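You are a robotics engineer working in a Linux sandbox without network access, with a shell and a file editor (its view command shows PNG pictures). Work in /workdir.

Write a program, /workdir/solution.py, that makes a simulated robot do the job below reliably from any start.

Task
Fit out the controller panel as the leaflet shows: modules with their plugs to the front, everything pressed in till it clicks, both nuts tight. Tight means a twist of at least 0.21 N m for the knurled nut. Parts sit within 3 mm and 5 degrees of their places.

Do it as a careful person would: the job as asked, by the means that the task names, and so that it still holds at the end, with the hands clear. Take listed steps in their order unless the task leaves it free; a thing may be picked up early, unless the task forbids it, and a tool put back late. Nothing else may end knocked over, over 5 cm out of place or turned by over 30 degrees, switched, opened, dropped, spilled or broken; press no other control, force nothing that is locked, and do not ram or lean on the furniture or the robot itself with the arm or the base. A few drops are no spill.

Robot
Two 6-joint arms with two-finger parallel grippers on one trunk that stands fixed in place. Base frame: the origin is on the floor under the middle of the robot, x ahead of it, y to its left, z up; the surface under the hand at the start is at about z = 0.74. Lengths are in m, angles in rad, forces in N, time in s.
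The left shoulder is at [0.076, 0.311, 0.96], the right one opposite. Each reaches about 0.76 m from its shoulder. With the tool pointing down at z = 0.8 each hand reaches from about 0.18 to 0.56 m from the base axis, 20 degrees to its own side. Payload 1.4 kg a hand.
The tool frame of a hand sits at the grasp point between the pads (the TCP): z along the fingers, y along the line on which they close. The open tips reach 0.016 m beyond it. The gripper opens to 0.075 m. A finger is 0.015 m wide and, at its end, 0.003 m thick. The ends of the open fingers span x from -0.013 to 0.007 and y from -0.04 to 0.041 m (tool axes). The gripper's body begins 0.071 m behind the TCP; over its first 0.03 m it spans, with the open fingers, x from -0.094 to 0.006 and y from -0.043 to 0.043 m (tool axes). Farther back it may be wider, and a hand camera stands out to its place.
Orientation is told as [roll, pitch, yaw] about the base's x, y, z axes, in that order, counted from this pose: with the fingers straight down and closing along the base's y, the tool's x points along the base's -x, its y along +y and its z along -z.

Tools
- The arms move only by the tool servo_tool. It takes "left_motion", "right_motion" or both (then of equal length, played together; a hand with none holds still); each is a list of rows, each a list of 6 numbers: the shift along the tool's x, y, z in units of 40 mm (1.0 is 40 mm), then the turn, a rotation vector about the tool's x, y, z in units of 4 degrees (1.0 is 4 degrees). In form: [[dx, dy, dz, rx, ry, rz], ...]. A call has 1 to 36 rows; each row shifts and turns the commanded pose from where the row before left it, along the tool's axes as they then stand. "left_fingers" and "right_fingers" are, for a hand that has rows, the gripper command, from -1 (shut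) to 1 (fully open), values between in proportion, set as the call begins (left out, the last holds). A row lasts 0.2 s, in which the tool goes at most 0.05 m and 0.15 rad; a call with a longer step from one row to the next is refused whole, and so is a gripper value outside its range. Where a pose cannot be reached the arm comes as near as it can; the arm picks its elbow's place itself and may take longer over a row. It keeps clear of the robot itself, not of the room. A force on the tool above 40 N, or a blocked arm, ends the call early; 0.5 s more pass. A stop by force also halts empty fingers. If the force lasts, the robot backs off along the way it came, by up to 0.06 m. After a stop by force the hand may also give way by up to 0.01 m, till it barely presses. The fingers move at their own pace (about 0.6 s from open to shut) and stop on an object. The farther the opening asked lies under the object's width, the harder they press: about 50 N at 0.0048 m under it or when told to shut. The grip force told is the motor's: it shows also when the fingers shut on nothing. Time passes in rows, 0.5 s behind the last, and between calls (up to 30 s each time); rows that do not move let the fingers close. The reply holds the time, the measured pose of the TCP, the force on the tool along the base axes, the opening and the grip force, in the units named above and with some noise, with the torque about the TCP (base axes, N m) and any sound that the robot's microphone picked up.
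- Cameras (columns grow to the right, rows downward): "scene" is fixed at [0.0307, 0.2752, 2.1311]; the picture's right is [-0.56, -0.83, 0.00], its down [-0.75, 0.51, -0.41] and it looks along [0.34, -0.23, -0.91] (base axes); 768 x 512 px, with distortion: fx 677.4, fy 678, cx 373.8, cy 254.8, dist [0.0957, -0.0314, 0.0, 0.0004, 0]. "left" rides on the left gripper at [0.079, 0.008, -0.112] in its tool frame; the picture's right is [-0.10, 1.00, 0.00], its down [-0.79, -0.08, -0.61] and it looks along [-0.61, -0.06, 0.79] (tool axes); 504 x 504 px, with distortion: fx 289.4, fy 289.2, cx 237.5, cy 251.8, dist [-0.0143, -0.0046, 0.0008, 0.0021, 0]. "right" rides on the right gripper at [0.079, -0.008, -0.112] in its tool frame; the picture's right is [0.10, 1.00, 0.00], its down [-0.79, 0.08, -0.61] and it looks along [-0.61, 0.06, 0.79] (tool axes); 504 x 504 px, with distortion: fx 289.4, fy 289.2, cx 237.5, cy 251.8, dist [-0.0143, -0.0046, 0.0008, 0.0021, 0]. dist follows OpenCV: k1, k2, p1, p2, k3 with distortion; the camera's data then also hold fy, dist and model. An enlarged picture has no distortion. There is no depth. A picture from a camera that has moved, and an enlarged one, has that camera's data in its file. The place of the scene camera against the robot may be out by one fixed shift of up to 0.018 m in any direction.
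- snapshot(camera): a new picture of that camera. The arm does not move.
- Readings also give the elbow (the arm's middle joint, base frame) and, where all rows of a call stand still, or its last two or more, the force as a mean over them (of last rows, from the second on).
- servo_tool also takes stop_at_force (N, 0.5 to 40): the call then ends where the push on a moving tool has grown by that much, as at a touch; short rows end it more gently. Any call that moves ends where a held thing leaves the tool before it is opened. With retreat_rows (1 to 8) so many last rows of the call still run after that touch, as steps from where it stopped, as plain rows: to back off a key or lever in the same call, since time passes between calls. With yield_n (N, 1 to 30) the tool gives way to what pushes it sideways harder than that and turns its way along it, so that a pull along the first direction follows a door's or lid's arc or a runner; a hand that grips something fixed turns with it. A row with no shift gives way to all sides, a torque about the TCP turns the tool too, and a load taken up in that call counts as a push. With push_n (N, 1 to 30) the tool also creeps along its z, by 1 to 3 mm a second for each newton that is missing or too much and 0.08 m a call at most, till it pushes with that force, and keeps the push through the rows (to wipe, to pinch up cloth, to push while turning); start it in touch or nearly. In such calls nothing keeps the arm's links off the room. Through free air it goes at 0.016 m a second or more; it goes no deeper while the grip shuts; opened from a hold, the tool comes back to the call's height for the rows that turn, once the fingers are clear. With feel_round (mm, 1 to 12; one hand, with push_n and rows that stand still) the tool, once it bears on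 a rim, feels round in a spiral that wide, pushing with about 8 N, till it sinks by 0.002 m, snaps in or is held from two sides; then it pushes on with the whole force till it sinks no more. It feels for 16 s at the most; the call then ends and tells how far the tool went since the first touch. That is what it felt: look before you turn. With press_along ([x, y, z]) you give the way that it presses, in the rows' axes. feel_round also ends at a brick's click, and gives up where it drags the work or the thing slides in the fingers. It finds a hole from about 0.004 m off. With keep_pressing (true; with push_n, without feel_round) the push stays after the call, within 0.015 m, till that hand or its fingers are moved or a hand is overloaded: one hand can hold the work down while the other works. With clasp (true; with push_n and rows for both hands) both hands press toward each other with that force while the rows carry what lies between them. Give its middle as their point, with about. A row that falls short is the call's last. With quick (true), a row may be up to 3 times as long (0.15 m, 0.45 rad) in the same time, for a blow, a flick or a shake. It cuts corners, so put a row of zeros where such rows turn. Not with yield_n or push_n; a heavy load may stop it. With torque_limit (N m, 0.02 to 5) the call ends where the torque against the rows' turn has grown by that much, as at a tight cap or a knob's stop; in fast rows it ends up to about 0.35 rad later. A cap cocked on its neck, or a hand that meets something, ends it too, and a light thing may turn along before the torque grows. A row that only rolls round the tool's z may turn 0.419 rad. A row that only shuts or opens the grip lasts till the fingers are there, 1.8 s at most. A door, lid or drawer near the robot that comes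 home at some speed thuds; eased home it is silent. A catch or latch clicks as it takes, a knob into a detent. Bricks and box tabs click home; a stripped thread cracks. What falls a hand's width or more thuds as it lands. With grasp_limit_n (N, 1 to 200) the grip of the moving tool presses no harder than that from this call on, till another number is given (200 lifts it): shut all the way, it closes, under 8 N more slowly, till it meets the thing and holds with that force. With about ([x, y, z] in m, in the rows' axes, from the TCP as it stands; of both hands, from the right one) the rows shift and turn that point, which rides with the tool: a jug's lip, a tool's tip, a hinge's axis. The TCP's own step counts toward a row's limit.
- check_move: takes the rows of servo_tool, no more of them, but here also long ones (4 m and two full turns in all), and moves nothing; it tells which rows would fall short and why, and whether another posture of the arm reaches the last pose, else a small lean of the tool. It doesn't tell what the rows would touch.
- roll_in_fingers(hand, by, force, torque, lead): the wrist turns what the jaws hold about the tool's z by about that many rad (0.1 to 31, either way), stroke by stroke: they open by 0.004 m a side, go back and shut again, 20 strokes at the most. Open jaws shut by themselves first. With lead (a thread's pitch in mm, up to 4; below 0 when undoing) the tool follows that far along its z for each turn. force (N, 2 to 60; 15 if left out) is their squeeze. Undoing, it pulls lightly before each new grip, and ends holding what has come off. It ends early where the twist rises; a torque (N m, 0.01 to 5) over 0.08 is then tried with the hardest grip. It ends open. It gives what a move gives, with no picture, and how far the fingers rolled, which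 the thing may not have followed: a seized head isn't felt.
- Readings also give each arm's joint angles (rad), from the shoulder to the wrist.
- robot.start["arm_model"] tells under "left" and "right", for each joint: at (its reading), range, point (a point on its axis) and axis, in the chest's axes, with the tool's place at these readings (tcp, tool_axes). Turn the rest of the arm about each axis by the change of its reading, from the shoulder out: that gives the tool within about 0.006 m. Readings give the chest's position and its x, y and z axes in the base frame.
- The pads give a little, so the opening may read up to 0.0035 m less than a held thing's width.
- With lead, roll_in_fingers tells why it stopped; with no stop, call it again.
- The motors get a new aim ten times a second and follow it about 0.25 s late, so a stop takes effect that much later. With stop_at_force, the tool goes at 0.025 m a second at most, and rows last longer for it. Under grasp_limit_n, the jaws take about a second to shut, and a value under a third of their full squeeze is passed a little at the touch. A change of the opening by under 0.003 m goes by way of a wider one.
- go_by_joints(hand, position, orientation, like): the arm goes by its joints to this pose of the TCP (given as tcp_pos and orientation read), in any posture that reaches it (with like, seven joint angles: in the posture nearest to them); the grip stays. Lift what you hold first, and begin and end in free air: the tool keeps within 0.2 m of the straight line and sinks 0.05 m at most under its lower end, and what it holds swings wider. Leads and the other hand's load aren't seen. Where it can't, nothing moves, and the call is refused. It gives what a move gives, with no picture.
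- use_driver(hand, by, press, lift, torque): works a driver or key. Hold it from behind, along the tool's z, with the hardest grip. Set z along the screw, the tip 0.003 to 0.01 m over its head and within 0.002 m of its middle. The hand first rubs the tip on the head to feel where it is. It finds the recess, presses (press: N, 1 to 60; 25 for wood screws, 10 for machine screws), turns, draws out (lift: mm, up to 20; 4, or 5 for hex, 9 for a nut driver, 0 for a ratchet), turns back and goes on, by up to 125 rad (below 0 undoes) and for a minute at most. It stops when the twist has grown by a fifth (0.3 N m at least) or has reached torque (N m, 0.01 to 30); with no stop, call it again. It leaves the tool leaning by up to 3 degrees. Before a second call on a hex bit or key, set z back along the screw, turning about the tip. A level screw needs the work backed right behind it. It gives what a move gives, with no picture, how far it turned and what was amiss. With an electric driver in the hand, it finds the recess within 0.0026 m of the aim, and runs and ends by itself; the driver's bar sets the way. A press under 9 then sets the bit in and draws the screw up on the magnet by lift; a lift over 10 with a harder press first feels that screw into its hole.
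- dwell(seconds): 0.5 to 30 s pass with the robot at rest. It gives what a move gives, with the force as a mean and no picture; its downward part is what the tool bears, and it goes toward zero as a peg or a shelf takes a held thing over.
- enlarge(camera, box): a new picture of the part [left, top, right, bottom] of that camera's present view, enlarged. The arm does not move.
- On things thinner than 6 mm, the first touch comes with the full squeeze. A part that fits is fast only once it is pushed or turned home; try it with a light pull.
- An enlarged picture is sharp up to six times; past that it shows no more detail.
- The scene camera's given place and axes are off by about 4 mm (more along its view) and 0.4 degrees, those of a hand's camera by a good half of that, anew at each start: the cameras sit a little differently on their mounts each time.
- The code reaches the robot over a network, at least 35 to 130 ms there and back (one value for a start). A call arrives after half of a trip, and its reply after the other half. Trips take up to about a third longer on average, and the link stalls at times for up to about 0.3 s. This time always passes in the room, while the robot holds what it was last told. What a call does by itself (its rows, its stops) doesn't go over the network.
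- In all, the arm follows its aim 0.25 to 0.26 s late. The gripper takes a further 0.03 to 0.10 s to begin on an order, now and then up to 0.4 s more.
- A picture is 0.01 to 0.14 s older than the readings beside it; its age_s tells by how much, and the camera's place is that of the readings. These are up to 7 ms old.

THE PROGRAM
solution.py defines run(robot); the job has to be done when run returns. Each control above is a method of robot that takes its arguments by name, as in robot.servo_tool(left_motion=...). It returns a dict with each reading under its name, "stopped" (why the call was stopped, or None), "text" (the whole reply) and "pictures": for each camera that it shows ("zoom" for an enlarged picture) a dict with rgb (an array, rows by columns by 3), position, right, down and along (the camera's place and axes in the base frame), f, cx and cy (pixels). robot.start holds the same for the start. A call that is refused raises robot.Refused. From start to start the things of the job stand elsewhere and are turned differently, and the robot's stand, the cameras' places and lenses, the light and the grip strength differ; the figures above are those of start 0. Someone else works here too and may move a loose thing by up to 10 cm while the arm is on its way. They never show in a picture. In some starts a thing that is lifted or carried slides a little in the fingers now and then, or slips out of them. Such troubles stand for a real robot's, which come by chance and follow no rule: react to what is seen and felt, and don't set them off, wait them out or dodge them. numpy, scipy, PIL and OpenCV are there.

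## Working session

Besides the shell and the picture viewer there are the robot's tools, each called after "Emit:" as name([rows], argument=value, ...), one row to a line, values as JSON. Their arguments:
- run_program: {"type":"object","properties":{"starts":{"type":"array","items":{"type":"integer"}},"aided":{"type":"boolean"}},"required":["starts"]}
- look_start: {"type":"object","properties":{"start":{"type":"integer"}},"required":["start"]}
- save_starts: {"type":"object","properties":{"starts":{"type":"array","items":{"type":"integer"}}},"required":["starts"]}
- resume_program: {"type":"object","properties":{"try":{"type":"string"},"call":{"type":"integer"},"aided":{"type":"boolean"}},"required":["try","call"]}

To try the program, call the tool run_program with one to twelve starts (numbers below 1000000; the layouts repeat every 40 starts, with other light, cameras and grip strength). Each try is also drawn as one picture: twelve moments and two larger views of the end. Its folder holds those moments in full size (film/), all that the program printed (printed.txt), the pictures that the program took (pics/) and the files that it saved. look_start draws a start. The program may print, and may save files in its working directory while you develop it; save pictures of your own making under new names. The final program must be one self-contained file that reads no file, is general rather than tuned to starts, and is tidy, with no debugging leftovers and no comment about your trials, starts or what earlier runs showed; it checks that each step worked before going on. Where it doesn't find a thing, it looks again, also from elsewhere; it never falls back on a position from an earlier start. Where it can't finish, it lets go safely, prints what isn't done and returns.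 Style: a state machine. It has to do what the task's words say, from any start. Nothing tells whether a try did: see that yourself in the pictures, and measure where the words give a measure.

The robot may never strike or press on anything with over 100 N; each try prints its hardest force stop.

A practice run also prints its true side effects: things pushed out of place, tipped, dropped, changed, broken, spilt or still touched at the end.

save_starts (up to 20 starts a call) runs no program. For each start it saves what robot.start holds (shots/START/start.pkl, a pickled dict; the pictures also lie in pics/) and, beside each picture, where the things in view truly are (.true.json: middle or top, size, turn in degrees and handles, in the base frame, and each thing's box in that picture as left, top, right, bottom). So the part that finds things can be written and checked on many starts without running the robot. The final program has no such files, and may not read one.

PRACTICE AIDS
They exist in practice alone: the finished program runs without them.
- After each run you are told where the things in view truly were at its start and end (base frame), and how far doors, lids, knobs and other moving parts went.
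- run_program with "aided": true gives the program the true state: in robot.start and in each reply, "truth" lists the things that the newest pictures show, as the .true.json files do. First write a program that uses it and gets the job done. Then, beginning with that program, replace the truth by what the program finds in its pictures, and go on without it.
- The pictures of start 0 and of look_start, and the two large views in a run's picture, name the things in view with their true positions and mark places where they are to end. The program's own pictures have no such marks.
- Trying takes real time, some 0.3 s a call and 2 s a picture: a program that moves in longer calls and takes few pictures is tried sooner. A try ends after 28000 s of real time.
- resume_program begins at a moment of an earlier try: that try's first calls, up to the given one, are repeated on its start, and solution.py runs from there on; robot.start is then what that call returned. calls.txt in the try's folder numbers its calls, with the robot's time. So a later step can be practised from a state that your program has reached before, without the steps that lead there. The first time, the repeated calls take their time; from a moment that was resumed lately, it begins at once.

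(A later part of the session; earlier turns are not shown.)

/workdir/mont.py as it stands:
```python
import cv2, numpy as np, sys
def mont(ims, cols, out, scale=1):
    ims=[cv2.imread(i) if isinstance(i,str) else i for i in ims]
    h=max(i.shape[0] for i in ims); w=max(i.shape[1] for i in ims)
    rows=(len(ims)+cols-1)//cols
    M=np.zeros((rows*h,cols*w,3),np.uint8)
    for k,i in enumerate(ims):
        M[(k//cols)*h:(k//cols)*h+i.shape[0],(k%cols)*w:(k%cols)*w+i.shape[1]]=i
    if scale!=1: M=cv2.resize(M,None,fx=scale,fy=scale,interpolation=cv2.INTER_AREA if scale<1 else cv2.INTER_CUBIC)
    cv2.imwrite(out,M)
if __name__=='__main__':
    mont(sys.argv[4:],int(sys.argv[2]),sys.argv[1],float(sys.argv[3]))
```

Emit:
run_program(starts=[0,2,3,5,7,8,9,11,13,14])

```text
start 0: the program ran to its end; ended at 2604 s after 1485 calls; force stops 1, the hardest at 40 N; side effects: none; picture: runs/013_start0/film.png
truly, at the start (base frame, m): hold-down bar middle [0.667, -0.255, 0.754], turned -88.0 degrees; power module middle [0.552, 0.254, 0.772], turned -73.0 degrees; processor module middle [0.749, 0.301, 0.772], turned -110.0 degrees; safety module middle [0.672, 0.421, 0.772], turned -97.0 degrees; input module middle [0.653, 0.296, 0.772], turned -75.0 degrees; output module middle [0.612, 0.355, 0.772], turned -103.0 degrees; terminal plug middle [0.48, 0.363, 0.754], turned -90.0 degrees; terminal plug middle [0.48, 0.287, 0.754], turned -90.0 degrees; terminal plug middle [0.48, 0.401, 0.754], turned -90.0 degrees; terminal plug middle [0.48, 0.325, 0.754], turned -90.0 degrees; terminal plug middle [0.48, 0.249, 0.754], turned -90.0 degrees; plug-in relay middle [0.459, -0.154, 0.76], turned -67.0 degrees; plug-in relay middle [0.382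, -0.127, 0.76], turned -108.0 degrees; plug-in relay middle [0.455, -0.246, 0.76], turned -84.0 degrees; plug-in relay middle [0.4, -0.228, 0.76], turned -112.0 degrees; blade fuse middle [0.565, -0.225, 0.759], turned -90.0 degrees
truly, at the end (base frame, m): hold-down bar middle [0.527, 0.08, 0.798], turned -90.0 degrees; power module middle [0.617, 0.092, 0.779], turned -90.0 degrees; processor module middle [0.355, 0.033, 0.754], turned -61.0 degrees; safety module middle [0.367, 0.123, 0.772], turned -90.0 degrees; input module middle [0.617, -0.001, 0.779], turned -90.0 degrees; output module middle [0.613, -0.032, 0.783], turned -90.0 degrees; terminal plug middle [0.605, 0.092, 0.816], turned -91.0 degrees; terminal plug middle [0.48, 0.287, 0.754], turned -90.0 degrees; terminal plug middle [0.48, 0.401, 0.754], turned -90.0 degrees; terminal plug middle [0.605, 0.0, 0.816], turned -90.0 degrees; terminal plug middle [0.37, 0.244, 0.751], turned -30.0 degrees; plug-in relay middle [0.527, 0.126, 0.775], turned -90.0 degrees; plug-in relay middle [0.527, 0.096, 0.775], turned -90.0 degrees; plug-in relay middle [0.527, 0.036, 0.774], turned -90.0 degrees; plug-in relay middle [0.527, 0.066, 0.774], turned 90.0 degrees; blade fuse middle [0.527, -0.042, 0.767], turned -90.0 degrees
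 one
push: stopped in row 6 (left hand): the arm was blocked; the commanded pose is now the measured one
push: stopped in row 6 (left hand): the arm was blocked; the commanded pose is now the measured one
push: stopped in row 6 (left hand): the arm was blocked; the commanded pose is now the measured one
press: stopped in row 6 (right hand): the arm was blocked (hand on something outside); the commanded pose is now the measured one
push: stopped in row 6 (left hand): the arm was blocked; the commanded pose is now the measured one
push: stopped in row 6 (left hand): the arm was blocked; the commanded pose is now the measured one
push: stopped in row 6 (left hand): the arm was blocked; the commanded pose is now the measured one
push: stopped in row 6 (left hand): the arm was blocked; the commanded pose is now the measured one
push: stopped in row 6 (left hand): the arm was blocked; the commanded pose is now the measured one
push: stopped in row 6 (left hand): the arm was blocked; the commanded pose is now the measured one
push: stopped in row 6 (left hand): the arm was blocked; the commanded pose is now the measured one
push: stopped in row 6 (left hand): the arm was blocked (hand on something outside); the commanded pose is now the measured one
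push: stopped in row 6 (left hand): the arm was blocked; the commanded pose is now the measured one
push: stopped in row 6 (left hand): the arm was blocked (hand on something outside); the commanded pose is now the measured one
push: stopped in row 6 (left hand): the arm was blocked (hand on something outside); the commanded pose is now the measured one
push: stopped in row 6 (left hand): the arm was blocked; the commanded pose is now the measured one
gave up on red plug
press: stopped in row 6 (left hand): the force on the tool passed its limit at 40 N (the readings are from after the stop); the commanded pose is now the measured one
tighten: stopped in row 7 (left hand): the arm was blocked (hand on something outside); the commanded pose is now the measured one
recover: stopped in row 1 (left hand): the arm was blocked; the commanded pose is now the measured one
recover: stopped in row 1 (left hand): the arm was blocked; the commanded pose is now the measured one
recover: stopped in row 1 (left hand): the arm was blocked (hand on something outside); the commanded pose is now the measured one
screw: stopped in row 15 (left hand): the held thing left the tool; the commanded pose is now the measured one
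dev time limit

start 2: the program ran to its end; ended at 1366 s after 758 calls; force stops 0; side effects: none; picture: runs/013_start2/film.png
truly, at the start (base frame, m): hold-down bar middle [0.669, -0.234, 0.754], turned -87.0 degrees; power module middle [0.577, 0.242, 0.772], turned -72.0 degrees; processor module middle [0.744, 0.321, 0.772], turned -55.0 degrees; safety module middle [0.582, 0.425, 0.772], turned -124.0 degrees; input module middle [0.653, 0.306, 0.772], turned -99.0 degrees; output module middle [0.566, 0.333, 0.772], turned -100.0 degrees; terminal plug middle [0.48, 0.363, 0.754], turned -90.0 degrees; terminal plug middle [0.48, 0.287, 0.754], turned -90.0 degrees; terminal plug middle [0.48, 0.401, 0.754], turned -90.0 degrees; terminal plug middle [0.48, 0.325, 0.754], turned -90.0 degrees; terminal plug middle [0.48, 0.249, 0.754], turned -90.0 degrees; plug-in relay middle [0.386, -0.144, 0.76], turned -97.0 degrees; plug-in relay middle [0.498, -0.247, 0.76], turned -85.0 degrees; plug-in relay middle [0.486, -0.295, 0.76], turned -64.0 degrees; plug-in relay middle [0.371, -0.24, 0.76], turned -54.0 degrees; blade fuse middle [0.565, -0.225, 0.759], turned -90.0 degrees
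truly, at the end (base frame, m): hold-down bar middle [0.527, 0.082, 0.798], turned -91.0 degrees; power module middle [0.617, 0.06, 0.779], turned -90.0 degrees; processor module middle [0.617, 0.092, 0.779], turned -90.0 degrees; safety module middle [0.617, 0.03, 0.779], turned -90.0 degrees; input module middle [0.617, -0.001, 0.779], turned -90.0 degrees; output module middle [0.617, -0.031, 0.78], turned -90.0 degrees; terminal plug middle [0.605, 0.092, 0.816], turned -90.0 degrees; terminal plug middle [0.605, 0.061, 0.816], turned -90.0 degrees; terminal plug middle [0.605, 0.03, 0.816], turned -90.0 degrees; terminal plug middle [0.605, 0.0, 0.816], turned -91.0 degrees; terminal plug middle [0.604, -0.03, 0.817], turned -90.0 degrees; plug-in relay middle [0.527, 0.126, 0.774], turned -90.0 degrees; plug-in relay middle [0.527, 0.066, 0.774], turned -90.0 degrees; plug-in relay middle [0.527, 0.036, 0.774], turned 90.0 degrees; plug-in relay middle [0.527, 0.096, 0.774], turned -90.0 degrees; blade fuse middle [0.527, -0.042, 0.767], turned -90.0 degrees
press: stopped in row 6 (right hand): the arm was blocked (hand on something outside); the commanded pose is now the measured one
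press: stopped in row 15 (left hand): the arm was blocked (hand on something outside); the commanded pose is now the measured one
The panel is fitted out.

start 3: the program ran to its end; ended at 1742 s after 981 calls; force stops 0; side effects: none; picture: runs/013_start3/film.png
truly, at the start (base frame, m): hold-down bar middle [0.678, -0.272, 0.754], turned -79.0 degrees; power module middle [0.587, 0.26, 0.772], turned -81.0 degrees; processor module middle [0.763, 0.285, 0.772], turned -108.0 degrees; safety module middle [0.645, 0.348, 0.772], turned -90.0 degrees; input module middle [0.679, 0.294, 0.772], turned -73.0 degrees; output module middle [0.558, 0.344, 0.772], turned -89.0 degrees; terminal plug middle [0.48, 0.363, 0.754], turned -90.0 degrees; terminal plug middle [0.48, 0.287, 0.754], turned -90.0 degrees; terminal plug middle [0.48, 0.401, 0.754], turned -90.0 degrees; terminal plug middle [0.48, 0.325, 0.754], turned -90.0 degrees; terminal plug middle [0.48, 0.249, 0.754], turned -90.0 degrees; plug-in relay middle [0.447, -0.119, 0.76], turned -132.0 degrees; plug-in relay middle [0.414, -0.23, 0.76], turned -100.0 degrees; plug-in relay middle [0.493, -0.257, 0.76], turned -119.0 degrees; plug-in relay middle [0.491, -0.367, 0.76], turned -49.0 degrees; blade fuse middle [0.565, -0.225, 0.759], turned -90.0 degrees
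truly, at the end (base frame, m): hold-down bar middle [0.528, 0.081, 0.798], turned 90.0 degrees; power module middle [0.617, 0.092, 0.779], turned -90.0 degrees; processor module middle [0.617, 0.061, 0.779], turned -90.0 degrees; safety module middle [0.617, 0.03, 0.779], turned -90.0 degrees; input module middle [0.616, -0.001, 0.78], turned -90.0 degrees; output module middle [0.604, -0.032, 0.787], turned -90.0 degrees; terminal plug middle [0.605, 0.092, 0.816], turned -90.0 degrees; terminal plug middle [0.605, 0.061, 0.816], turned -90.0 degrees; terminal plug middle [0.604, 0.03, 0.816], turned -91.0 degrees; terminal plug middle [0.602, -0.001, 0.818], turned -90.0 degrees; terminal plug middle [0.369, -0.246, 0.751], turned -60.0 degrees; plug-in relay middle [0.527, 0.126, 0.774], turned -90.0 degrees; plug-in relay middle [0.527, 0.096, 0.774], turned -89.0 degrees; plug-in relay middle [0.527, 0.036, 0.774], turned 90.0 degrees; plug-in relay middle [0.527, 0.066, 0.774], turned 89.0 degrees; blade fuse middle [0.527, -0.042, 0.767], turned -90.0 degrees
press: stopped in row 6 (left hand): the arm was blocked (hand on something outside); the commanded pose is now the measured one
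press: stopped in row 6 (left hand): the arm was blocked (hand on something outside); the commanded pose is now the measured one
press: stopped in row 6 (left hand): the arm was blocked (hand on something outside); the commanded pose is now the measured one
press: stopped in row 6 (left hand): the arm was blocked (hand on something outside); the commanded pose is now the measured one
press: stopped in row 6 (left hand): the arm was blocked (hand on something outside); the commanded pose is now the measured one
press: stopped in row 6 (left hand): the arm was blocked (hand on something outside); the commanded pose is now the measured one
press: stopped in row 6 (left hand): the arm was blocked (hand on something outside); the commanded pose is now the measured one
press: stopped in row 6 (right hand): the arm was blocked (hand on something outside); the commanded pose is now the measured one
press: stopped in row 15 (right hand): the arm was blocked (hand on something outside); the commanded pose is now the measured one
press: stopped in row 6 (right hand): the arm was blocked (hand on something outside); the commanded pose is now the measured one
push: stopped in row 6 (left hand): the arm was blocked; the commanded pose is now the measured one
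push: stopped in row 6 (left hand): the arm was blocked; the commanded pose is now the measured one
push: stopped in row 6 (left hand): the arm was blocked; the commanded pose is now the measured one
push: stopped in row 6 (left hand): the arm was blocked; the commanded pose is now the measured one
push: stopped in row 6 (left hand): the arm was blocked; the commanded pose is now the measured one
push: stopped in row 6 (left hand): the arm was blocked; the commanded pose is now the measured one
push: stopped in row 6 (left hand): the arm was blocked; the commanded pose is now the measured one
gave up on red plug
screw: stopped in row 16 (left hand): the held thing left the tool; the commanded pose is now the measured one
The panel is fitted out.

start 5: the program ran to its end; ended at 1657 s after 855 calls; force stops 6, the hardest at 40 N; side effects: none; picture: runs/013_start5/film.png
truly, at the start (base frame, m): hold-down bar middle [0.667, -0.255, 0.754], turned -87.0 degrees; power module middle [0.557, 0.247, 0.772], turned -106.0 degrees; processor module middle [0.659, 0.318, 0.772], turned -86.0 degrees; safety module middle [0.579, 0.42, 0.772], turned -51.0 degrees; input module middle [0.648, 0.234, 0.772], turned -93.0 degrees; output module middle [0.563, 0.31, 0.772], turned -98.0 degrees; terminal plug middle [0.48, 0.363, 0.754], turned -90.0 degrees; terminal plug middle [0.48, 0.287, 0.754], turned -90.0 degrees; terminal plug middle [0.48, 0.401, 0.754], turned -90.0 degrees; terminal plug middle [0.48, 0.325, 0.754], turned -90.0 degrees; terminal plug middle [0.48, 0.249, 0.754], turned -90.0 degrees; plug-in relay middle [0.455, -0.176, 0.76], turned -74.0 degrees; plug-in relay middle [0.418, -0.13, 0.76], turned -104.0 degrees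; plug-in relay middle [0.44, -0.264, 0.76], turned -86.0 degrees; plug-in relay middle [0.393, -0.215, 0.76], turned -89.0 degrees; blade fuse middle [0.565, -0.225, 0.759], turned -90.0 degrees
truly, at the end (base frame, m): hold-down bar middle [0.592, -0.24, 0.751], turned -91.0 degrees; power module middle [0.617, 0.092, 0.779], turned -90.0 degrees; processor module middle [0.617, 0.062, 0.779], turned -90.0 degrees; safety module middle [0.619, 0.03, 0.781], turned -90.0 degrees; input module middle [0.62, -0.001, 0.782], turned -90.0 degrees; output module middle [0.619, -0.031, 0.782], turned -90.0 degrees; terminal plug middle [0.605, 0.092, 0.816], turned -91.0 degrees; terminal plug middle [0.605, 0.063, 0.816], turned -90.0 degrees; terminal plug middle [0.611, 0.03, 0.819], turned -90.0 degrees; terminal plug middle [0.613, -0.001, 0.822], turned -89.0 degrees; terminal plug middle [0.603, -0.03, 0.824], turned -144.0 degrees; plug-in relay middle [0.527, 0.126, 0.774], turned -90.0 degrees; plug-in relay middle [0.527, 0.096, 0.774], turned -90.0 degrees; plug-in relay middle [0.526, 0.036, 0.775], turned -90.0 degrees; plug-in relay middle [0.527, 0.066, 0.774], turned -90.0 degrees; blade fuse middle [0.527, -0.042, 0.767], turned -90.0 degrees
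push: stopped in row 6 (left hand): the arm was blocked; the commanded pose is now the measured one
hover: stopped in row 16 (right hand): the arm was blocked; the commanded pose is now the measured one
set_down: stopped in row 2 (right hand): the force on the tool passed its limit at 40 N (the readings are from after the stop); the commanded pose is now the measured one
set_down: stopped in row 4 (right hand): the force on the tool passed its limit at 40 N (the readings are from after the stop); the commanded pose is now the measured one
set_down: stopped in row 8 (right hand): the force on the tool passed its limit at 40 N (the readings are from after the stop); the commanded pose is now the measured one
set_down: stopped in row 10 (right hand): the force on the tool passed its limit at 40 N (the readings are from after the stop); the commanded pose is now the measured one
set_down: stopped in row 3 (right hand): the force on the tool passed its limit at 40 N (the readings are from after the stop); the commanded pose is now the measured one
set_down: stopped in row 5 (right hand): the force on the tool passed its limit at 40 N (the readings are from after the stop); the commanded pose is now the measured one
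gave up on steel bar
screw: stopped in row 19 (left hand): the held thing left the tool; the commanded pose is now the measured one
screw: stopped in row 18 (left hand): the held thing left the tool; the commanded pose is now the measured one
screw: stopped in row 19 (left hand): the held thing left the tool; the commanded pose is now the measured one
The panel is fitted out.

start 7: the program ran to its end; ended at 1701 s after 933 calls; force stops 0; side effects: none; picture: runs/013_start7/film.png
truly, at the start (base frame, m): hold-down bar middle [0.673, -0.257, 0.754], turned -88.0 degrees; power module middle [0.582, 0.238, 0.772], turned -63.0 degrees; processor module middle [0.758, 0.283, 0.772], turned -84.0 degrees; safety module middle [0.623, 0.405, 0.772], turned -83.0 degrees; input module middle [0.746, 0.211, 0.772], turned -113.0 degrees; output module middle [0.567, 0.315, 0.772], turned -127.0 degrees; terminal plug middle [0.48, 0.363, 0.754], turned -90.0 degrees; terminal plug middle [0.48, 0.287, 0.754], turned -90.0 degrees; terminal plug middle [0.48, 0.401, 0.754], turned -90.0 degrees; terminal plug middle [0.48, 0.325, 0.754], turned -90.0 degrees; terminal plug middle [0.48, 0.249, 0.754], turned -90.0 degrees; plug-in relay middle [0.445, -0.084, 0.76], turned -104.0 degrees; plug-in relay middle [0.485, -0.171, 0.76], turned -117.0 degrees; plug-in relay middle [0.465, -0.25, 0.76], turned -111.0 degrees; plug-in relay middle [0.382, -0.241, 0.76], turned -100.0 degrees; blade fuse middle [0.565, -0.225, 0.759], turned -90.0 degrees
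truly, at the end (base frame, m): hold-down bar middle [0.526, 0.082, 0.798], turned -90.0 degrees; power module middle [0.617, 0.092, 0.779], turned -90.0 degrees; processor module middle [0.617, 0.061, 0.779], turned -90.0 degrees; safety module middle [0.346, -0.09, 0.754], turned -91.0 degrees; input module middle [0.617, -0.001, 0.779], turned -90.0 degrees; output module middle [0.607, -0.032, 0.786], turned -90.0 degrees; terminal plug middle [0.605, 0.093, 0.816], turned -90.0 degrees; terminal plug middle [0.605, 0.062, 0.816], turned -90.0 degrees; terminal plug middle [0.48, 0.401, 0.754], turned -90.0 degrees; terminal plug middle [0.604, 0.0, 0.816], turned -89.0 degrees; terminal plug middle [0.346, -0.001, 0.751], turned -90.0 degrees; plug-in relay middle [0.527, 0.126, 0.774], turned -90.0 degrees; plug-in relay middle [0.527, 0.066, 0.774], turned 90.0 degrees; plug-in relay middle [0.527, 0.035, 0.774], turned -90.0 degrees; plug-in relay middle [0.527, 0.096, 0.774], turned -90.0 degrees; blade fuse middle [0.527, -0.042, 0.767], turned -90.0 degrees
press: stopped in row 6 (left hand): the arm was blocked (hand on something outside); the commanded pose is now the measured one
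press: stopped in row 6 (left hand): the arm was blocked (hand on something outside); the commanded pose is now the measured one
press: stopped in row 6 (left hand): the arm was blocked (hand on something outside); the commanded pose is now the measured one
press: stopped in row 6 (left hand): the arm was blocked (hand on something outside); the commanded pose is now the measured one
press: stopped in row 6 (left hand): the arm was blocked (hand on something outside); the commanded pose is now the measured one
press: stopped in row 6 (left hand): the arm was blocked (hand on something outside); the commanded pose is now the measured one
press: stopped in row 6 (left hand): the arm was blocked (hand on something outside); the commanded pose is now the measured one
gave up on yellow module
push: stopped in row 6 (right hand): the arm was blocked; the commanded pose is now the measured one
push: stopped in row 6 (left hand): the arm was blocked; the commanded pose is now the measured one
push: stopped in row 6 (left hand): the arm was blocked (hand on something outside); the commanded pose is now the measured one
push: stopped in row 6 (left hand): the arm was blocked (hand on something outside); the commanded pose is now the measured one
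push: stopped in row 6 (left hand): the arm was blocked; the commanded pose is now the measured one
push: stopped in row 6 (left hand): the arm was blocked; the commanded pose is now the measured one
push: stopped in row 6 (left hand): the arm was blocked; the commanded pose is now the measured one
push: stopped in row 6 (left hand): the arm was blocked; the commanded pose is now the measured one
push: stopped in row 15 (left hand): the arm was blocked; the commanded pose is now the measured one
gave up on red plug
set_down: stopped in row 4 (right hand): the held thing left the tool; the commanded pose is now the measured one
The panel is fitted out.

start 8: the program ran to its end; ended at 1453 s after 751 calls; force stops 0; side effects: none; picture: runs/013_start8/film.png
truly, at the start (base frame, m): hold-down bar middle [0.676, -0.254, 0.754], turned -97.0 degrees; power module middle [0.586, 0.238, 0.772], turned -76.0 degrees; processor module middle [0.723, 0.335, 0.772], turned -113.0 degrees; safety module middle [0.615, 0.371, 0.772], turned -105.0 degrees; input module middle [0.693, 0.248, 0.772], turned -77.0 degrees; output module middle [0.559, 0.313, 0.772], turned -102.0 degrees; terminal plug middle [0.48, 0.363, 0.754], turned -90.0 degrees; terminal plug middle [0.48, 0.287, 0.754], turned -90.0 degrees; terminal plug middle [0.48, 0.401, 0.754], turned -90.0 degrees; terminal plug middle [0.48, 0.325, 0.754], turned -90.0 degrees; plug-in relay middle [0.388, -0.125, 0.76], turned -109.0 degrees; plug-in relay middle [0.481, -0.169, 0.76], turned -110.0 degrees; plug-in relay middle [0.427, -0.309, 0.76], turned -86.0 degrees; plug-in relay middle [0.351, -0.306, 0.76], turned -52.0 degrees; blade fuse middle [0.565, -0.225, 0.759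], turned -90.0 degrees; blade fuse middle [0.565, -0.263, 0.759], turned -90.0 degrees
truly, at the end (base frame, m): hold-down bar middle [0.528, 0.081, 0.798], turned -90.0 degrees; power module middle [0.617, 0.092, 0.779], turned -90.0 degrees; processor module middle [0.617, 0.061, 0.779], turned -90.0 degrees; safety module middle [0.617, 0.031, 0.78], turned -90.0 degrees; input module middle [0.617, 0.0, 0.78], turned -90.0 degrees; output module middle [0.615, -0.032, 0.781], turned -90.0 degrees; terminal plug middle [0.605, 0.092, 0.816], turned -91.0 degrees; terminal plug middle [0.605, 0.062, 0.816], turned -90.0 degrees; terminal plug middle [0.605, 0.032, 0.817], turned -89.0 degrees; terminal plug middle [0.605, 0.002, 0.817], turned -89.0 degrees; terminal plug middle [0.6, -0.032, 0.817], turned -90.0 degrees; plug-in relay middle [0.527, 0.126, 0.774], turned -90.0 degrees; plug-in relay middle [0.527, 0.066, 0.774], turned -90.0 degrees; plug-in relay middle [0.527, 0.035, 0.774], turned 90.0 degrees; plug-in relay middle [0.527, 0.096, 0.775], turned 91.0 degrees; blade fuse middle [0.527, -0.042, 0.767], turned -90.0 degrees
pick: the part slipped out of the fingers
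push: stopped in row 6 (left hand): the arm was blocked; the commanded pose is now the measured one
screw: stopped in row 3 (left hand): the held thing left the tool; the commanded pose is now the measured one
screw: stopped in row 14 (left hand): the held thing left the tool; the commanded pose is now the measured one
screw: stopped in row 16 (left hand): the held thing left the tool; the commanded pose is now the measured one
screw: stopped in row 11 (left hand): the held thing left the tool; the commanded pose is now the measured one
The panel is fitted out.

start 9: the program ran to its end; ended at 1327 s after 804 calls; force stops 0; side effects: none; picture: runs/013_start9/film.png
truly, at the start (base frame, m): hold-down bar middle [0.663, -0.273, 0.754], turned -94.0 degrees; power module middle [0.581, 0.237, 0.772], turned -83.0 degrees; processor module middle [0.784, 0.317, 0.772], turned -116.0 degrees; safety module middle [0.644, 0.416, 0.772], turned -47.0 degrees; input module middle [0.745, 0.241, 0.772], turned -117.0 degrees; output module middle [0.561, 0.343, 0.772], turned -101.0 degrees; terminal plug middle [0.48, 0.363, 0.754], turned -90.0 degrees; terminal plug middle [0.48, 0.287, 0.754], turned -90.0 degrees; terminal plug middle [0.48, 0.401, 0.754], turned -90.0 degrees; terminal plug middle [0.48, 0.325, 0.754], turned -90.0 degrees; terminal plug middle [0.48, 0.249, 0.754], turned -90.0 degrees; plug-in relay middle [0.436, -0.117, 0.76], turned -108.0 degrees; plug-in relay middle [0.507, -0.221, 0.76], turned -70.0 degrees; plug-in relay middle [0.441, -0.302, 0.76], turned -83.0 degrees; plug-in relay middle [0.589, -0.386, 0.76], turned -113.0 degrees; blade fuse middle [0.565, -0.225, 0.759], turned -90.0 degrees
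truly, at the end (base frame, m): hold-down bar middle [0.526, 0.08, 0.798], turned -90.0 degrees; power module middle [0.617, 0.092, 0.779], turned -90.0 degrees; processor module middle [0.347, -0.229, 0.772], turned 179.0 degrees; safety module middle [0.617, 0.03, 0.779], turned -90.0 degrees; input module middle [0.617, -0.001, 0.779], turned -90.0 degrees; output module middle [0.345, -0.108, 0.772], turned -90.0 degrees; terminal plug middle [0.605, 0.092, 0.816], turned -90.0 degrees; terminal plug middle [0.48, 0.287, 0.754], turned -90.0 degrees; terminal plug middle [0.605, 0.03, 0.816], turned -90.0 degrees; terminal plug middle [0.604, -0.001, 0.817], turned -91.0 degrees; terminal plug middle [0.48, 0.249, 0.754], turned -90.0 degrees; plug-in relay middle [0.527, 0.126, 0.774], turned -90.0 degrees; plug-in relay middle [0.527, 0.096, 0.775], turned 90.0 degrees; plug-in relay middle [0.527, 0.036, 0.774], turned 90.0 degrees; plug-in relay middle [0.527, 0.066, 0.774], turned -90.0 degrees; blade fuse middle [0.527, -0.042, 0.767], turned -90.0 degrees
pick: the part slipped out of the fingers
hover: the part slipped out of the fingers
gave up on white module
press: stopped in row 6 (right hand): the arm was blocked (hand on something outside); the commanded pose is now the measured one
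press: stopped in row 6 (right hand): the arm was blocked (hand on something outside); the commanded pose is now the measured one
gave up on red module
gave up on brass nut
The panel is fitted out.

start 11: the program ran to its end; ended at 1593 s after 930 calls; force stops 0; side effects: none; picture: runs/013_start11/film.png
truly, at the start (base frame, m): hold-down bar middle [0.647, -0.233, 0.754], turned -91.0 degrees; power module middle [0.568, 0.239, 0.772], turned -106.0 degrees; processor module middle [0.679, 0.363, 0.772], turned -75.0 degrees; safety module middle [0.546, 0.399, 0.772], turned -79.0 degrees; input module middle [0.659, 0.252, 0.772], turned -105.0 degrees; output module middle [0.548, 0.314, 0.772], turned -124.0 degrees; terminal plug middle [0.48, 0.363, 0.754], turned -90.0 degrees; terminal plug middle [0.48, 0.287, 0.754], turned -90.0 degrees; terminal plug middle [0.48, 0.401, 0.754], turned -90.0 degrees; terminal plug middle [0.48, 0.325, 0.754], turned -90.0 degrees; plug-in relay middle [0.448, -0.158, 0.76], turned -81.0 degrees; plug-in relay middle [0.5, -0.224, 0.76], turned -76.0 degrees; plug-in relay middle [0.356, -0.203, 0.76], turned -116.0 degrees; plug-in relay middle [0.529, -0.317, 0.76], turned -104.0 degrees; blade fuse middle [0.565, -0.225, 0.759], turned -90.0 degrees; blade fuse middle [0.565, -0.263, 0.759], turned -90.0 degrees
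truly, at the end (base frame, m): hold-down bar middle [0.527, 0.081, 0.798], turned -90.0 degrees; power module middle [0.617, 0.092, 0.779], turned -90.0 degrees; processor module middle [0.617, 0.061, 0.779], turned -90.0 degrees; safety module middle [0.617, 0.03, 0.779], turned -90.0 degrees; input module middle [0.614, -0.001, 0.782], turned -90.0 degrees; output module middle [0.341, -0.11, 0.772], turned -97.0 degrees; terminal plug middle [0.604, 0.093, 0.816], turned -90.0 degrees; terminal plug middle [0.605, 0.062, 0.817], turned -91.0 degrees; terminal plug middle [0.605, 0.031, 0.816], turned -90.0 degrees; terminal plug middle [0.599, 0.0, 0.819], turned -90.0 degrees; terminal plug middle [0.48, 0.249, 0.754], turned -90.0 degrees; plug-in relay middle [0.527, 0.036, 0.774], turned -90.0 degrees; plug-in relay middle [0.527, 0.066, 0.775], turned 89.0 degrees; plug-in relay middle [0.527, 0.126, 0.775], turned -90.0 degrees; plug-in relay middle [0.527, 0.096, 0.774], turned -90.0 degrees; blade fuse middle [0.527, -0.042, 0.767], turned -90.0 degrees
press: stopped in row 6 (left hand): the arm was blocked (hand on something outside); the commanded pose is now the measured one
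press: stopped in row 6 (left hand): the arm was blocked (hand on something outside); the commanded pose is now the measured one
press: stopped in row 6 (left hand): the arm was blocked (hand on something outside); the commanded pose is now the measured one
press: stopped in row 6 (right hand): the arm was blocked (hand on something outside); the commanded pose is now the measured one
press: stopped in row 6 (right hand): the arm was blocked (hand on something outside); the commanded pose is now the measured one
press: stopped in row 6 (right hand): the arm was blocked (hand on something outside); the commanded pose is now the measured one
press: stopped in row 6 (right hand): the arm was blocked (hand on something outside); the commanded pose is now the measured one
press: stopped in row 6 (right hand): the arm was blocked (hand on something outside); the commanded pose is now the measured one
gave up on red module
push: stopped in row 6 (left hand): the arm was blocked; the commanded pose is now the measured one
push: stopped in row 6 (right hand): the arm was blocked (hand on something outside); the commanded pose is now the measured one
hover: the part slipped out of the fingers
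gave up on brass nut
The panel is fitted out.

start 13: the program ran to its end; ended at 2283 s after 1326 calls; force stops 0; side effects: none; picture: runs/013_start13/film.png
truly, at the start (base frame, m): hold-down bar middle [0.667, -0.271, 0.754], turned -87.0 degrees; power module middle [0.564, 0.254, 0.772], turned -110.0 degrees; processor module middle [0.668, 0.356, 0.772], turned -76.0 degrees; safety module middle [0.571, 0.382, 0.772], turned -120.0 degrees; input module middle [0.69, 0.268, 0.772], turned -104.0 degrees; output module middle [0.569, 0.317, 0.772], turned -93.0 degrees; terminal plug middle [0.48, 0.363, 0.754], turned -90.0 degrees; terminal plug middle [0.48, 0.287, 0.754], turned -90.0 degrees; terminal plug middle [0.48, 0.401, 0.754], turned -90.0 degrees; terminal plug middle [0.48, 0.325, 0.754], turned -90.0 degrees; terminal plug middle [0.48, 0.249, 0.754], turned -90.0 degrees; plug-in relay middle [0.5, -0.176, 0.76], turned -60.0 degrees; plug-in relay middle [0.491, -0.223, 0.76], turned -104.0 degrees; plug-in relay middle [0.427, -0.269, 0.76], turned -99.0 degrees; plug-in relay middle [0.525, -0.314, 0.76], turned -50.0 degrees; blade fuse middle [0.565, -0.225, 0.759], turned -90.0 degrees
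truly, at the end (base frame, m): hold-down bar middle [0.701, -0.275, 0.751], turned -138.0 degrees; power module middle [0.617, 0.092, 0.779], turned -90.0 degrees; processor module middle [0.617, 0.062, 0.779], turned -91.0 degrees; safety module middle [0.678, 0.033, 0.778], turned -86.0 degrees; input module middle [0.617, -0.003, 0.78], turned -90.0 degrees; output module middle [0.622, -0.036, 0.785], turned 88.0 degrees; terminal plug middle [0.605, 0.092, 0.816], turned -88.0 degrees; terminal plug middle [0.605, 0.063, 0.816], turned -90.0 degrees; terminal plug middle [0.384, -0.24, 0.751], turned -151.0 degrees; terminal plug middle [0.384, -0.121, 0.751], turned -90.0 degrees; terminal plug middle [0.382, -0.002, 0.751], turned -91.0 degrees; plug-in relay middle [0.527, 0.125, 0.775], turned -90.0 degrees; plug-in relay middle [0.527, 0.065, 0.775], turned -89.0 degrees; plug-in relay middle [0.527, 0.036, 0.775], turned -90.0 degrees; plug-in relay middle [0.527, 0.096, 0.775], turned 91.0 degrees; blade fuse middle [0.527, -0.042, 0.767], turned -90.0 degrees
press: stopped in row 6 (left hand): the arm was blocked (hand on something outside); the commanded pose is now the measured one
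press: stopped in row 6 (left hand): the arm was blocked (hand on something outside); the commanded pose is now the measured one
press: stopped in row 6 (left hand): the arm was blocked (hand on something outside); the commanded pose is now the measured one
press: stopped in row 15 (left hand): the arm was blocked (hand on something outside); the commanded pose is now the measured one
hover: stopped in row 17 (left hand): the arm was blocked; the commanded pose is now the measured one
press: stopped in row 15 (right hand): the arm was blocked (hand on something outside); the commanded pose is now the measured one
gave up on yellow plug
gave up on blue plug
push: stopped in row 6 (left hand): the arm was blocked; the commanded pose is now the measured one
push: stopped in row 15 (left hand): the arm was blocked; the commanded pose is now the measured one
push: stopped in row 15 (left hand): the arm was blocked; the commanded pose is now the measured one
gave up on red plug
gave up on steel bar
The panel is fitted out.

start 14: the program ran to its end; ended at 1837 s after 1100 calls; force stops 0; side effects: none; picture: runs/013_start14/film.png
truly, at the start (base frame, m): hold-down bar middle [0.667, -0.253, 0.754], turned -94.0 degrees; power module middle [0.549, 0.262, 0.772], turned -103.0 degrees; processor module middle [0.777, 0.315, 0.772], turned -70.0 degrees; safety module middle [0.651, 0.356, 0.772], turned -60.0 degrees; input module middle [0.753, 0.228, 0.772], turned -85.0 degrees; output module middle [0.664, 0.238, 0.772], turned -73.0 degrees; terminal plug middle [0.48, 0.363, 0.754], turned -90.0 degrees; terminal plug middle [0.48, 0.287, 0.754], turned -90.0 degrees; terminal plug middle [0.48, 0.401, 0.754], turned -90.0 degrees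; terminal plug middle [0.48, 0.325, 0.754], turned -90.0 degrees; terminal plug middle [0.48, 0.249, 0.754], turned -90.0 degrees; plug-in relay middle [0.402, -0.072, 0.76], turned -98.0 degrees; plug-in relay middle [0.382, -0.164, 0.76], turned -126.0 degrees; plug-in relay middle [0.436, -0.316, 0.76], turned -114.0 degrees; plug-in relay middle [0.491, -0.363, 0.76], turned -85.0 degrees; blade fuse middle [0.565, -0.225, 0.759], turned -90.0 degrees
truly, at the end (base frame, m): hold-down bar middle [0.527, 0.081, 0.799], turned -90.0 degrees; power module middle [0.617, 0.092, 0.779], turned -90.0 degrees; processor module middle [0.617, 0.061, 0.779], turned -90.0 degrees; safety module middle [0.616, 0.03, 0.781], turned -91.0 degrees; input module middle [0.375, 0.04, 0.754], turned -121.0 degrees; output module middle [0.362, -0.228, 0.772], turned -150.0 degrees; terminal plug middle [0.606, 0.061, 0.816], turned -90.0 degrees; terminal plug middle [0.605, 0.092, 0.816], turned -90.0 degrees; terminal plug middle [0.603, 0.031, 0.818], turned -91.0 degrees; terminal plug middle [0.48, 0.325, 0.754], turned -90.0 degrees; terminal plug middle [0.48, 0.249, 0.754], turned -90.0 degrees; plug-in relay middle [0.527, 0.036, 0.775], turned 90.0 degrees; plug-in relay middle [0.382, -0.164, 0.76], turned -126.0 degrees; plug-in relay middle [0.527, 0.126, 0.775], turned -91.0 degrees; plug-in relay middle [0.527, 0.096, 0.774], turned 91.0 degrees; blade fuse middle [0.527, -0.042, 0.767], turned -90.0 degrees
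press: stopped in row 6 (left hand): the arm was blocked (hand on something outside); the commanded pose is now the measured one
press: stopped in row 6 (left hand): the arm was blocked (hand on something outside); the commanded pose is now the measured one
press: stopped in row 6 (left hand): the arm was blocked (hand on something outside); the commanded pose is now the measured one
press: stopped in row 5 (right hand): the held thing left the tool; the commanded pose is now the measured one
press: stopped in row 15 (right hand): the arm was blocked (hand on something outside); the commanded pose is now the measured one
press: stopped in row 15 (right hand): the arm was blocked (hand on something outside); the commanded pose is now the measured one
gave up on blue module
push: stopped in row 6 (left hand): the arm was blocked; the commanded pose is now the measured one
push: stopped in row 6 (left hand): the arm was blocked; the commanded pose is now the measured one
push: stopped in row 6 (left hand): the arm was blocked; the commanded pose is now the measured one
push: stopped in row 6 (left hand): the arm was blocked; the commanded pose is now the measured one
push: stopped in row 6 (left hand): the arm was blocked; the commanded pose is now the measured one
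push: stopped in row 6 (left hand): the arm was blocked; the commanded pose is now the measured one
push: stopped in row 6 (left hand): the arm was blocked; the commanded pose is now the measured one
push: stopped in row 6 (left hand): the arm was blocked; the commanded pose is now the measured one
gave up on red module
push: stopped in row 6 (left hand): the arm was blocked (hand on something outside); the commanded pose is now the measured one
push: stopped in row 6 (left hand): the arm was blocked; the commanded pose is now the measured one
push: stopped in row 6 (right hand): the arm was blocked; the commanded pose is now the measured one
push: stopped in row 6 (right hand): the arm was blocked; the commanded pose is now the measured one
push: stopped in row 6 (right hand): the arm was blocked; the commanded pose is now the measured one
gave up on teal relay
approach: stopped in row 5 (right hand): the held thing left the tool; the commanded pose is now the measured one
gave up on brass nut
The panel is fitted out.
```

```bash
cd /workdir && cat lg.sh show.sh && grep -n -E "==|pressed|TROUBLE|off seat|miss|in place|read|snap|seat dz|stand" runs/013_start3/log.txt | grep -v -E "== (choose|approach|pick|carry|adjust|land|plan) " | cut -c1-190 | sed -n 1,130p
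```

```text
#!/bin/bash
# lg.sh RUN [from] [to] : log without fits
grep -v "fit#\|   search" runs/$1/log.txt | sed -n "${2:-1},${3:-9999}p" | cut -c1-${4:-190} | sed 's/  */ /g'
show () 
{ 
    grep -v "   search" runs/$1/log.txt | awk -v a=$2 -v b=$3 '{n=substr($1,2)+0} n>=a && n<=b' | grep -v "== land\|== adjust\|== push" | sed 's/  */ /g; s/ prior.*//; s/ the commanded.*//' | cut -c1-${4:-130}
}
1:[0 0s] == survey 
28:[9 6s] == calibrate 
37:[26 39s] == tour 
41:[27 44s]     left lean 35 from 8 to -0 tip [ 0.  0. 44.] skew 0 seat dz 0 cost 0.4
49:[35 54s]     left lean 34 to -0 tip [-2. -0. 42.] skew 0 seat dz 0 cost 0.0
50:[35 54s] == hover grey module
58:[41 62s]     in place [-0.5 -3.3 10.6 -0.  -0.3 -0.2]
59:[41 62s]     miss [-0.5 -3.3  0.6 -0.  -0.3 -0.2] F [ 3.7 -2.   4.5]
64:[43 65s]     in place [-0.   0.1  8.5 -0.1 -0.   0.1]
65:[43 65s]     miss [-0.   0.1 -1.5 -0.1 -0.   0.1] F [-6.8  2.   3.9]
66:[43 65s] == push grey module
67:[44 67s]    >> servo_tool None heard: snap
68:[44 67s]     pressed l lean 34 asked 15.1 step [0. 0. 0.] got [  4.5  -2.8 -11.8] moved [ -3.1   0.5 -11.2   0.3   1.    0. ]
69:[44 67s]     read [-3.9  3.5 -3.7  0.1  1.1  0.2] hardest 15.1
70:[44 67s] == let_go grey module
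71:[47 71s] == check grey module
74:[48 71s]     off seat [-0.7 -0.   0.6 -0.  -0.3 -0. ]
75:[48 71s] == fitted grey module
78:[48 71s]     left lean 60 from 1 to -0 tip [ 8.  0. 44.] skew 20 seat dz 6 cost 6.9
86:[56 81s]     left lean 59 to 0 tip [10. -1. 46.] skew 0 seat dz 6 cost 3.5
87:[56 81s] == hover white module
95:[62 89s]     in place [-0.3  0.4  9.3  4.1  0.8 -0.4]
96:[62 89s]     miss [-0.3  0.4 -0.7 -0.4  0.8 -0.4] F [ 0.5 -0.9  3.9]
97:[62 89s] == push white module
98:[63 91s]     pressed l lean 59 asked 7.0 step [0. 0. 0.] got [ 6.  -4.5 -6.1] moved [-0.1  0.5 -3.4 -0.1 -0.2  0.1]
101:[64 91s]     in place [ 0.5  0.4  7.   3.8  0.7 -0.4]
102:[64 91s]     read [-1.   1.2  4.8  4.3  0.7 -0.3] hardest 11.6
103:[64 91s] == let_go white module
104:[67 95s] == check white module
107:[68 95s]     off seat [ 1.9 -0.9  6.   6.8  1.5  0.1]
108:[68 95s] == press white module
111:[72 105s]     TROUBLE stopped in row 6 (left hand): the arm was blocked (hand on something outside); the commanded pose is now the measured one
112:[72 105s] == recover white module
114:[75 108s] == press white module
116:[79 115s]    >> servo_tool None heard: snap
117:[79 115s]     pressed l lean 61 asked 15.0 step [-3.6  8.6 -0. ] got [-16.8  15.6  -8.5] moved [ -6.3   4.3 -14.5   0.2   0.9  -0.2]
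118:[81 118s] == check white module
121:[82 118s]     off seat [-0.4  0.   1.2 -2.5  0.1  0.6]
122:[82 118s] == fitted white module
125:[82 118s]     left lean 45 from -0 to -0 tip [ 1.  0. 50.] skew 0 seat dz 6 cost 4.0
133:[90 128s]     left lean 45 to -0 tip [ 0. -0. 46.] skew 0 seat dz 6 cost 3.5
134:[90 128s] == hover yellow module
142:[96 138s]     in place [ 0.3 -0.6  7.8  4.8 -0.5  0.4]
143:[96 138s]     miss [ 0.3 -0.6 -2.2  0.3 -0.5  0.4] F [ 1.  -1.2  2.9]
144:[96 138s] == push yellow module
145:[97 140s]     pressed l lean 45 asked 7.0 step [-0. -0. -4.] got [ 9.2 -5.5 -6.1] moved [-0.6 -0.3 -3.7  0.   0.2 -0.2]
148:[98 140s]     in place [ 0.5 -0.6  5.4  4.8 -0.5  0.3]
149:[98 140s]     read [-0.6  2.6  3.5  4.9 -0.2  0.5] hardest 13.1
150:[98 140s] == let_go yellow module
151:[101 145s] == check yellow module
154:[102 145s]     off seat [-0.  -0.   5.7  4.6 -0.7  0.3]
155:[102 145s] == press yellow module
157:[106 153s]    >> servo_tool None heard: snap
158:[106 153s]     pressed l lean 50 asked 14.2 step [ 0.8  5.2 -0. ] got [ -7.5   6.7 -10.9] moved [ -7.1   3.5 -14.4   0.9   2.1  -0.5]
159:[108 155s] == check yellow module
162:[109 155s]     off seat [ 0.6 -0.7  1.  -5.3  0.1 -0.3]
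163:[109 155s] == fitted yellow module
166:[109 155s]     left lean 50 from 17 to -0 tip [ 3.  0. 50.] skew 0 seat dz 6 cost 4.1
174:[117 166s]     left lean 48 to -0 tip [ 2.  0. 48.] skew 0 seat dz 6 cost 2.7
175:[117 166s] == hover blue module
183:[123 176s]     in place [ 1.3 -0.9  7.3  4.7 -1.3  0.3]
184:[123 176s]     miss [ 1.3 -0.9 -2.7  0.2 -1.3  0.3] F [-3.4  1.5  3.2]
185:[123 176s] == push blue module
186:[124 179s]     pressed l lean 49 asked 7.0 step [-0. -0. -4.] got [ 9.3 -6.9 -5.9] moved [-0.7 -0.1 -3.8  0.   0.1 -0.2]
189:[125 179s]     in place [ 1.6 -0.7  4.8  4.9 -1.4  0.4]
190:[125 179s]     read [-0.   2.1  1.1  4.7 -0.8  0. ] hardest 12.5
191:[125 179s] == let_go blue module
192:[128 183s] == check blue module
195:[129 183s]     off seat [-0.3  0.2  5.6  4.8 -1.   0. ]
196:[129 183s] == press blue module
198:[133 192s]    >> servo_tool stopped in row 6 (left hand): the arm was blocked (hand on something outside); the commanded pose is now the measured one heard: snap | stopped in row 6 (left
199:[133 192s]     TROUBLE stopped in row 6 (left hand): the arm was blocked (hand on something outside); the commanded pose is now the measured one
200:[133 192s] == recover blue module
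202:[136 196s] == press blue module
205:[140 203s]     TROUBLE stopped in row 6 (left hand): the arm was blocked (hand on something outside); the commanded pose is now the measured one
206:[140 203s] == recover blue module
208:[143 206s] == press blue module
211:[147 214s]     TROUBLE stopped in row 6 (left hand): the arm was blocked (hand on something outside); the commanded pose is now the measured one
212:[147 214s] == recover blue module
214:[150 218s] == press blue module
217:[154 225s]     TROUBLE stopped in row 6 (left hand): the arm was blocked (hand on something outside); the commanded pose is now the measured one
218:[154 225s] == recover blue module
220:[157 229s] == press blue module
223:[161 236s]     TROUBLE stopped in row 6 (left hand): the arm was blocked (hand on something outside); the commanded pose is now the measured one
224:[161 236s] == recover blue module
226:[164 240s] == press blue module
229:[168 248s]     TROUBLE stopped in row 6 (left hand): the arm was blocked (hand on something outside); the commanded pose is now the measured one
230:[168 248s] == recover blue module
233:[172 256s]     right lean 70 from 90 to 90 tip [ 0.  7. 44.] skew 0 seat dz 0 cost 3.8
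241:[181 270s]     right lean 70 to 90 tip [-0.  9. 40.] skew 0 seat dz 6 cost 2.8
242:[181 270s] == hover blue module
247:[183 273s] == back_off blue module
248:[185 278s] == hover blue module
256:[191 286s]     in place [-1.  -2.7 10.3  3.7  0.1 -1.2]
257:[191 286s]     miss [-1.  -2.7  0.3 -0.8  0.2 -1.2] F [-3.7 -0.9  2.5]
262:[193 290s]     in place [ 1.2  0.   9.   5.2 -0.1  0.8]
263:[193 290s]     miss [ 1.2  0.  -1.   0.7 -0.2  0.8] F [-1.8 -1.4  2.2]
264:[193 290s] == push blue module
265:[194 292s]     pressed r lean 71 asked 7.0 step [0. 0. 0.] got [-176.6   -9.4   -1.2] moved [-0.9 -0.2 -3.7 -0.1  0.3 -0.1]
268:[195 292s]     in place [ 0.3 -1.   6.5  5.  -0.   0.8]
269:[195 292s]     read [ 0.7 -0.3  3.5  4.8  0.2  0.6] hardest 13.0
270:[195 292s] == let_go blue module
271:[198 296s] == check blue module
274:[199 296s]     off seat [ 0.  -1.3  7.   2.5  0.8  0.6]
276:[199 296s]     right lean 70 from 90 to 90 tip [ 0.  7. 44.] skew 0 seat dz 0 cost 4.6
284:[208 308s]     right lean 64 to 90 tip [ 1.  8. 44.] skew 0 seat dz 0 cost 2.3
285:[208 308s] == hover blue module
292:[214 317s]     in place None
293:[214 317s]     miss [ 1.2  0.  -1.   0.7 -0.2  0.8] F [-6.2 -0.8  2.2]
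294:[214 317s] == back_off blue module
295:[216 320s] == set_down blue module
299:[223 332s]     right lean 70 from 90 to 90 tip [ 0.  6. 47.] skew 0 seat dz 0 cost 3.6
307:[231 341s]     right lean 69 to 90 tip [ 0.  7. 48.] skew 0 seat dz 0 cost 1.3
308:[231 341s] == hover blue module
316:[237 351s]     in place [ 2.3  1.3 10.3  0.7 -1.5  0.3]
317:[237 351s]     miss [ 2.3  1.3  0.3  0.7 -1.5  0.3] F [7.1 1.6 1.9]
322:[239 355s]     in place [ 1.5 -2.5 10.4 -0.8  0.   0.2]
323:[239 355s]     miss [ 1.5 -2.5  0.4 -0.8  0.   0.2] F [-0.9  0.2  1.4]
328:[241 358s]     in place [-0.9  2.1  8.5  0.7 -0.2  0.2]
329:[241 358s]     miss [-0.9  2.1 -1.5  0.7 -0.2  0.2] F [-0.2 -1.3  3.6]
330:[241 358s] == push blue module
331:[242 361s]    >> servo_tool None heard: snap
332:[242 361s]     pressed r lean 70 asked 13.0 step [-0. -0. -4.] got [ 11.7   0.1 -10.7] moved [ -0.5  -2.2 -12.3  -0.9   0.1  -0.4]
333:[242 361s]     read [-2.5 -1.5 -6.4 -0.9  0.5  0. ] hardest 13.0
334:[242 361s] == let_go blue module
335:[245 365s] == check blue module
338:[246 365s]     off seat [-0.1 -0.2  0.8  0.3  0.5  0.6]
339:[246 365s] == fitted blue module
342:[247 371s]     left lean 55 from 0 to -0 tip [ 4.  0. 50.] skew 0 seat dz 6 cost 4.4
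350:[255 381s]     left lean 55 to -0 tip [ 5.  0. 48.] skew 0 seat dz 6 cost 3.7
```

```bash
cd /workdir && cat an8.py; cat dev.py; grep -h "stopped in row" runs/013_start*/log.txt | grep ">>" | sed 's/.*stopped in row/row/' | cut -c1-200 | sort | uniq -c | sort -rn | head -30; sed -n 1,12p runs/013_start3/calls.txt | cut -c1-200
```

```text
from dev import *
run=sys.argv[1]; a,b=int(sys.argv[2]),int(sys.argv[3]); side=sys.argv[4]
R=pickle.load(open(f'runs/{run}/rec.pkl','rb'))
np.set_printoptions(precision=1,suppress=True,linewidth=200)
for i,(n,k,r) in enumerate(R['rec'],1):
    if a<=i<=b:
        if 'pictures' in r and r['pictures']:
            s=list(r['pictures'].values())[0]; print(i,n,'age',s.get('age_s'),np.array(s['position'])*1e3)
        else: print(i,n,len(k.get(side+'_motion',[])),round(r['t'],1),np.array(r[side+'_tcp_pos'])*1e3,np.degrees(r[side+'_orientation']),(np.array(r[side+'_joint angles'])*1e3).astype(int),r[side+'_wrist_force'])
for f in R['fix']:
    if a<=f['call']<=b: print(f['call'],f['name'],'q',f['q']*1e3,'sense',f['sense'])
import json, pickle, glob, os, time, sys
_src=''.join(open(f).read() for f in sorted(glob.glob('/workdir/src/[a-y]_*.py')))
exec(compile(_src,'ALL','exec'))
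open('/workdir/v/ALL.py','w').write(_src)
from mont import mont
np.set_printoptions(precision=2,suppress=True,linewidth=200)
def load(path):
    c=json.load(open(path+'.json')); c['rgb']=cv2.imread(path+'.png')[:,:,::-1]; return c
def overlay(pic,items,scale=1,gain=1.0):
    im=np.clip(255*(pic.rgb[:,:,::-1]/255)**gain,0,255).astype(np.uint8).copy()
    if scale!=1: im=cv2.resize(im,None,fx=scale,fy=scale,interpolation=cv2.INTER_CUBIC)
    for it in items:
        shape,pose=it[:2]; others=it[2] if len(it)>2 else ()
        o=Outline(pic,shape,pose,others)
        if not len(o): continue
        o.measure(3,1.0); m,w=o.match(pose,1.8)
        for p,ww in zip(o.pixels,w):
            cv2.circle(im,tuple((((p+.5)*scale-.5)*16).round().astype(int).tolist()),14,(0,255,255) if ww>.3 else (255,0,255),-1,cv2.LINE_AA,4)
    return im
def pr(T): return np.r_[T[:3,3]*1e3,turn_of(T[:3,:3])/DEG]
def mmdeg(v): return np.r_[v[:3]*1e3,v[3:]/DEG]
def firmness(*a): return np.linalg.inv(doubt_of(*a))
     44 row 6 (left hand): the arm was blocked; the commanded pose is now the measured one
     34 row 6 (left hand): the arm was blocked (hand on something outside); the commanded pose is now the measured one
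     12 row 6 (right hand): the arm was blocked (hand on something outside); the commanded pose is now the measured one
      4 row 6 (right hand): the arm was blocked; the commanded pose is now the measured one
      4 row 15 (right hand): the arm was blocked (hand on something outside); the commanded pose is now the measured one
      3 row 15 (left hand): the arm was blocked; the commanded pose is now the measured one
      2 row 5 (right hand): the held thing left the tool; the commanded pose is now the measured one
      2 row 19 (left hand): the held thing left the tool; the commanded pose is now the measured one
      2 row 16 (left hand): the held thing left the tool; the commanded pose is now the measured one
      2 row 15 (left hand): the arm was blocked (hand on something outside); the commanded pose is now the measured one
      2 row 1 (left hand): the arm was blocked; the commanded pose is now the measured one
      1 row 9 (right hand): the held thing left the tool; the commanded pose is now the measured one
      1 row 8 (right hand): the force on the tool passed its limit at 40 N (the readings are from after the stop); the commanded pose is now the measured one
      1 row 7 (left hand): the arm was blocked (hand on something outside); the commanded pose is now the measured one
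      1 row 6 (left hand): the force on the tool passed its limit at 40 N (the readings are from after the stop); the commanded pose is now the measured one
      1 row 5 (right hand): the force on the tool passed its limit at 40 N (the readings are from after the stop); the commanded pose is now the measured one
      1 row 5 (left hand): the held thing left the tool; the commanded pose is now the measured one
      1 row 4 (right hand): the held thing left the tool; the commanded pose is now the measured one
      1 row 4 (right hand): the force on the tool passed its limit at 40 N (the readings are from after the stop); the commanded pose is now the measured one
      1 row 3 (right hand): the force on the tool passed its limit at 40 N (the readings are from after the stop); the commanded pose is now the measured one
      1 row 3 (left hand): the held thing left the tool; the commanded pose is now the measured one
      1 row 2 (right hand): the force on the tool passed its limit at 40 N (the readings are from after the stop); the commanded pose is now the measured one
      1 row 18 (left hand): the held thing left the tool; the commanded pose is now the measured one
      1 row 17 (left hand): the arm was blocked; the commanded pose is now the measured one
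      1 row 16 (right hand): the arm was blocked; the commanded pose is now the measured one
      1 row 15 (left hand): the held thing left the tool; the commanded pose is now the measured one
      1 row 14 (left hand): the held thing left the tool; the commanded pose is now the measured one
      1 row 11 (left hand): the held thing left the tool; the commanded pose is now the measured one
      1 row 10 (right hand): the force on the tool passed its limit at 40 N (the readings are from after the stop); the commanded pose is now the measured one
      1 row 1 (left hand): the held thing left the tool; the commanded pose is now the measured one
1 2.8 s servo_tool
2 5.6 s servo_tool
3 5.6 s snapshot
4 5.7 s enlarge
5 5.7 s enlarge
6 5.8 s enlarge
7 5.8 s enlarge
8 5.9 s enlarge
9 6.0 s enlarge
10 16.6 s servo_tool
11 16.7 s enlarge
12 18.2 s servo_tool
```

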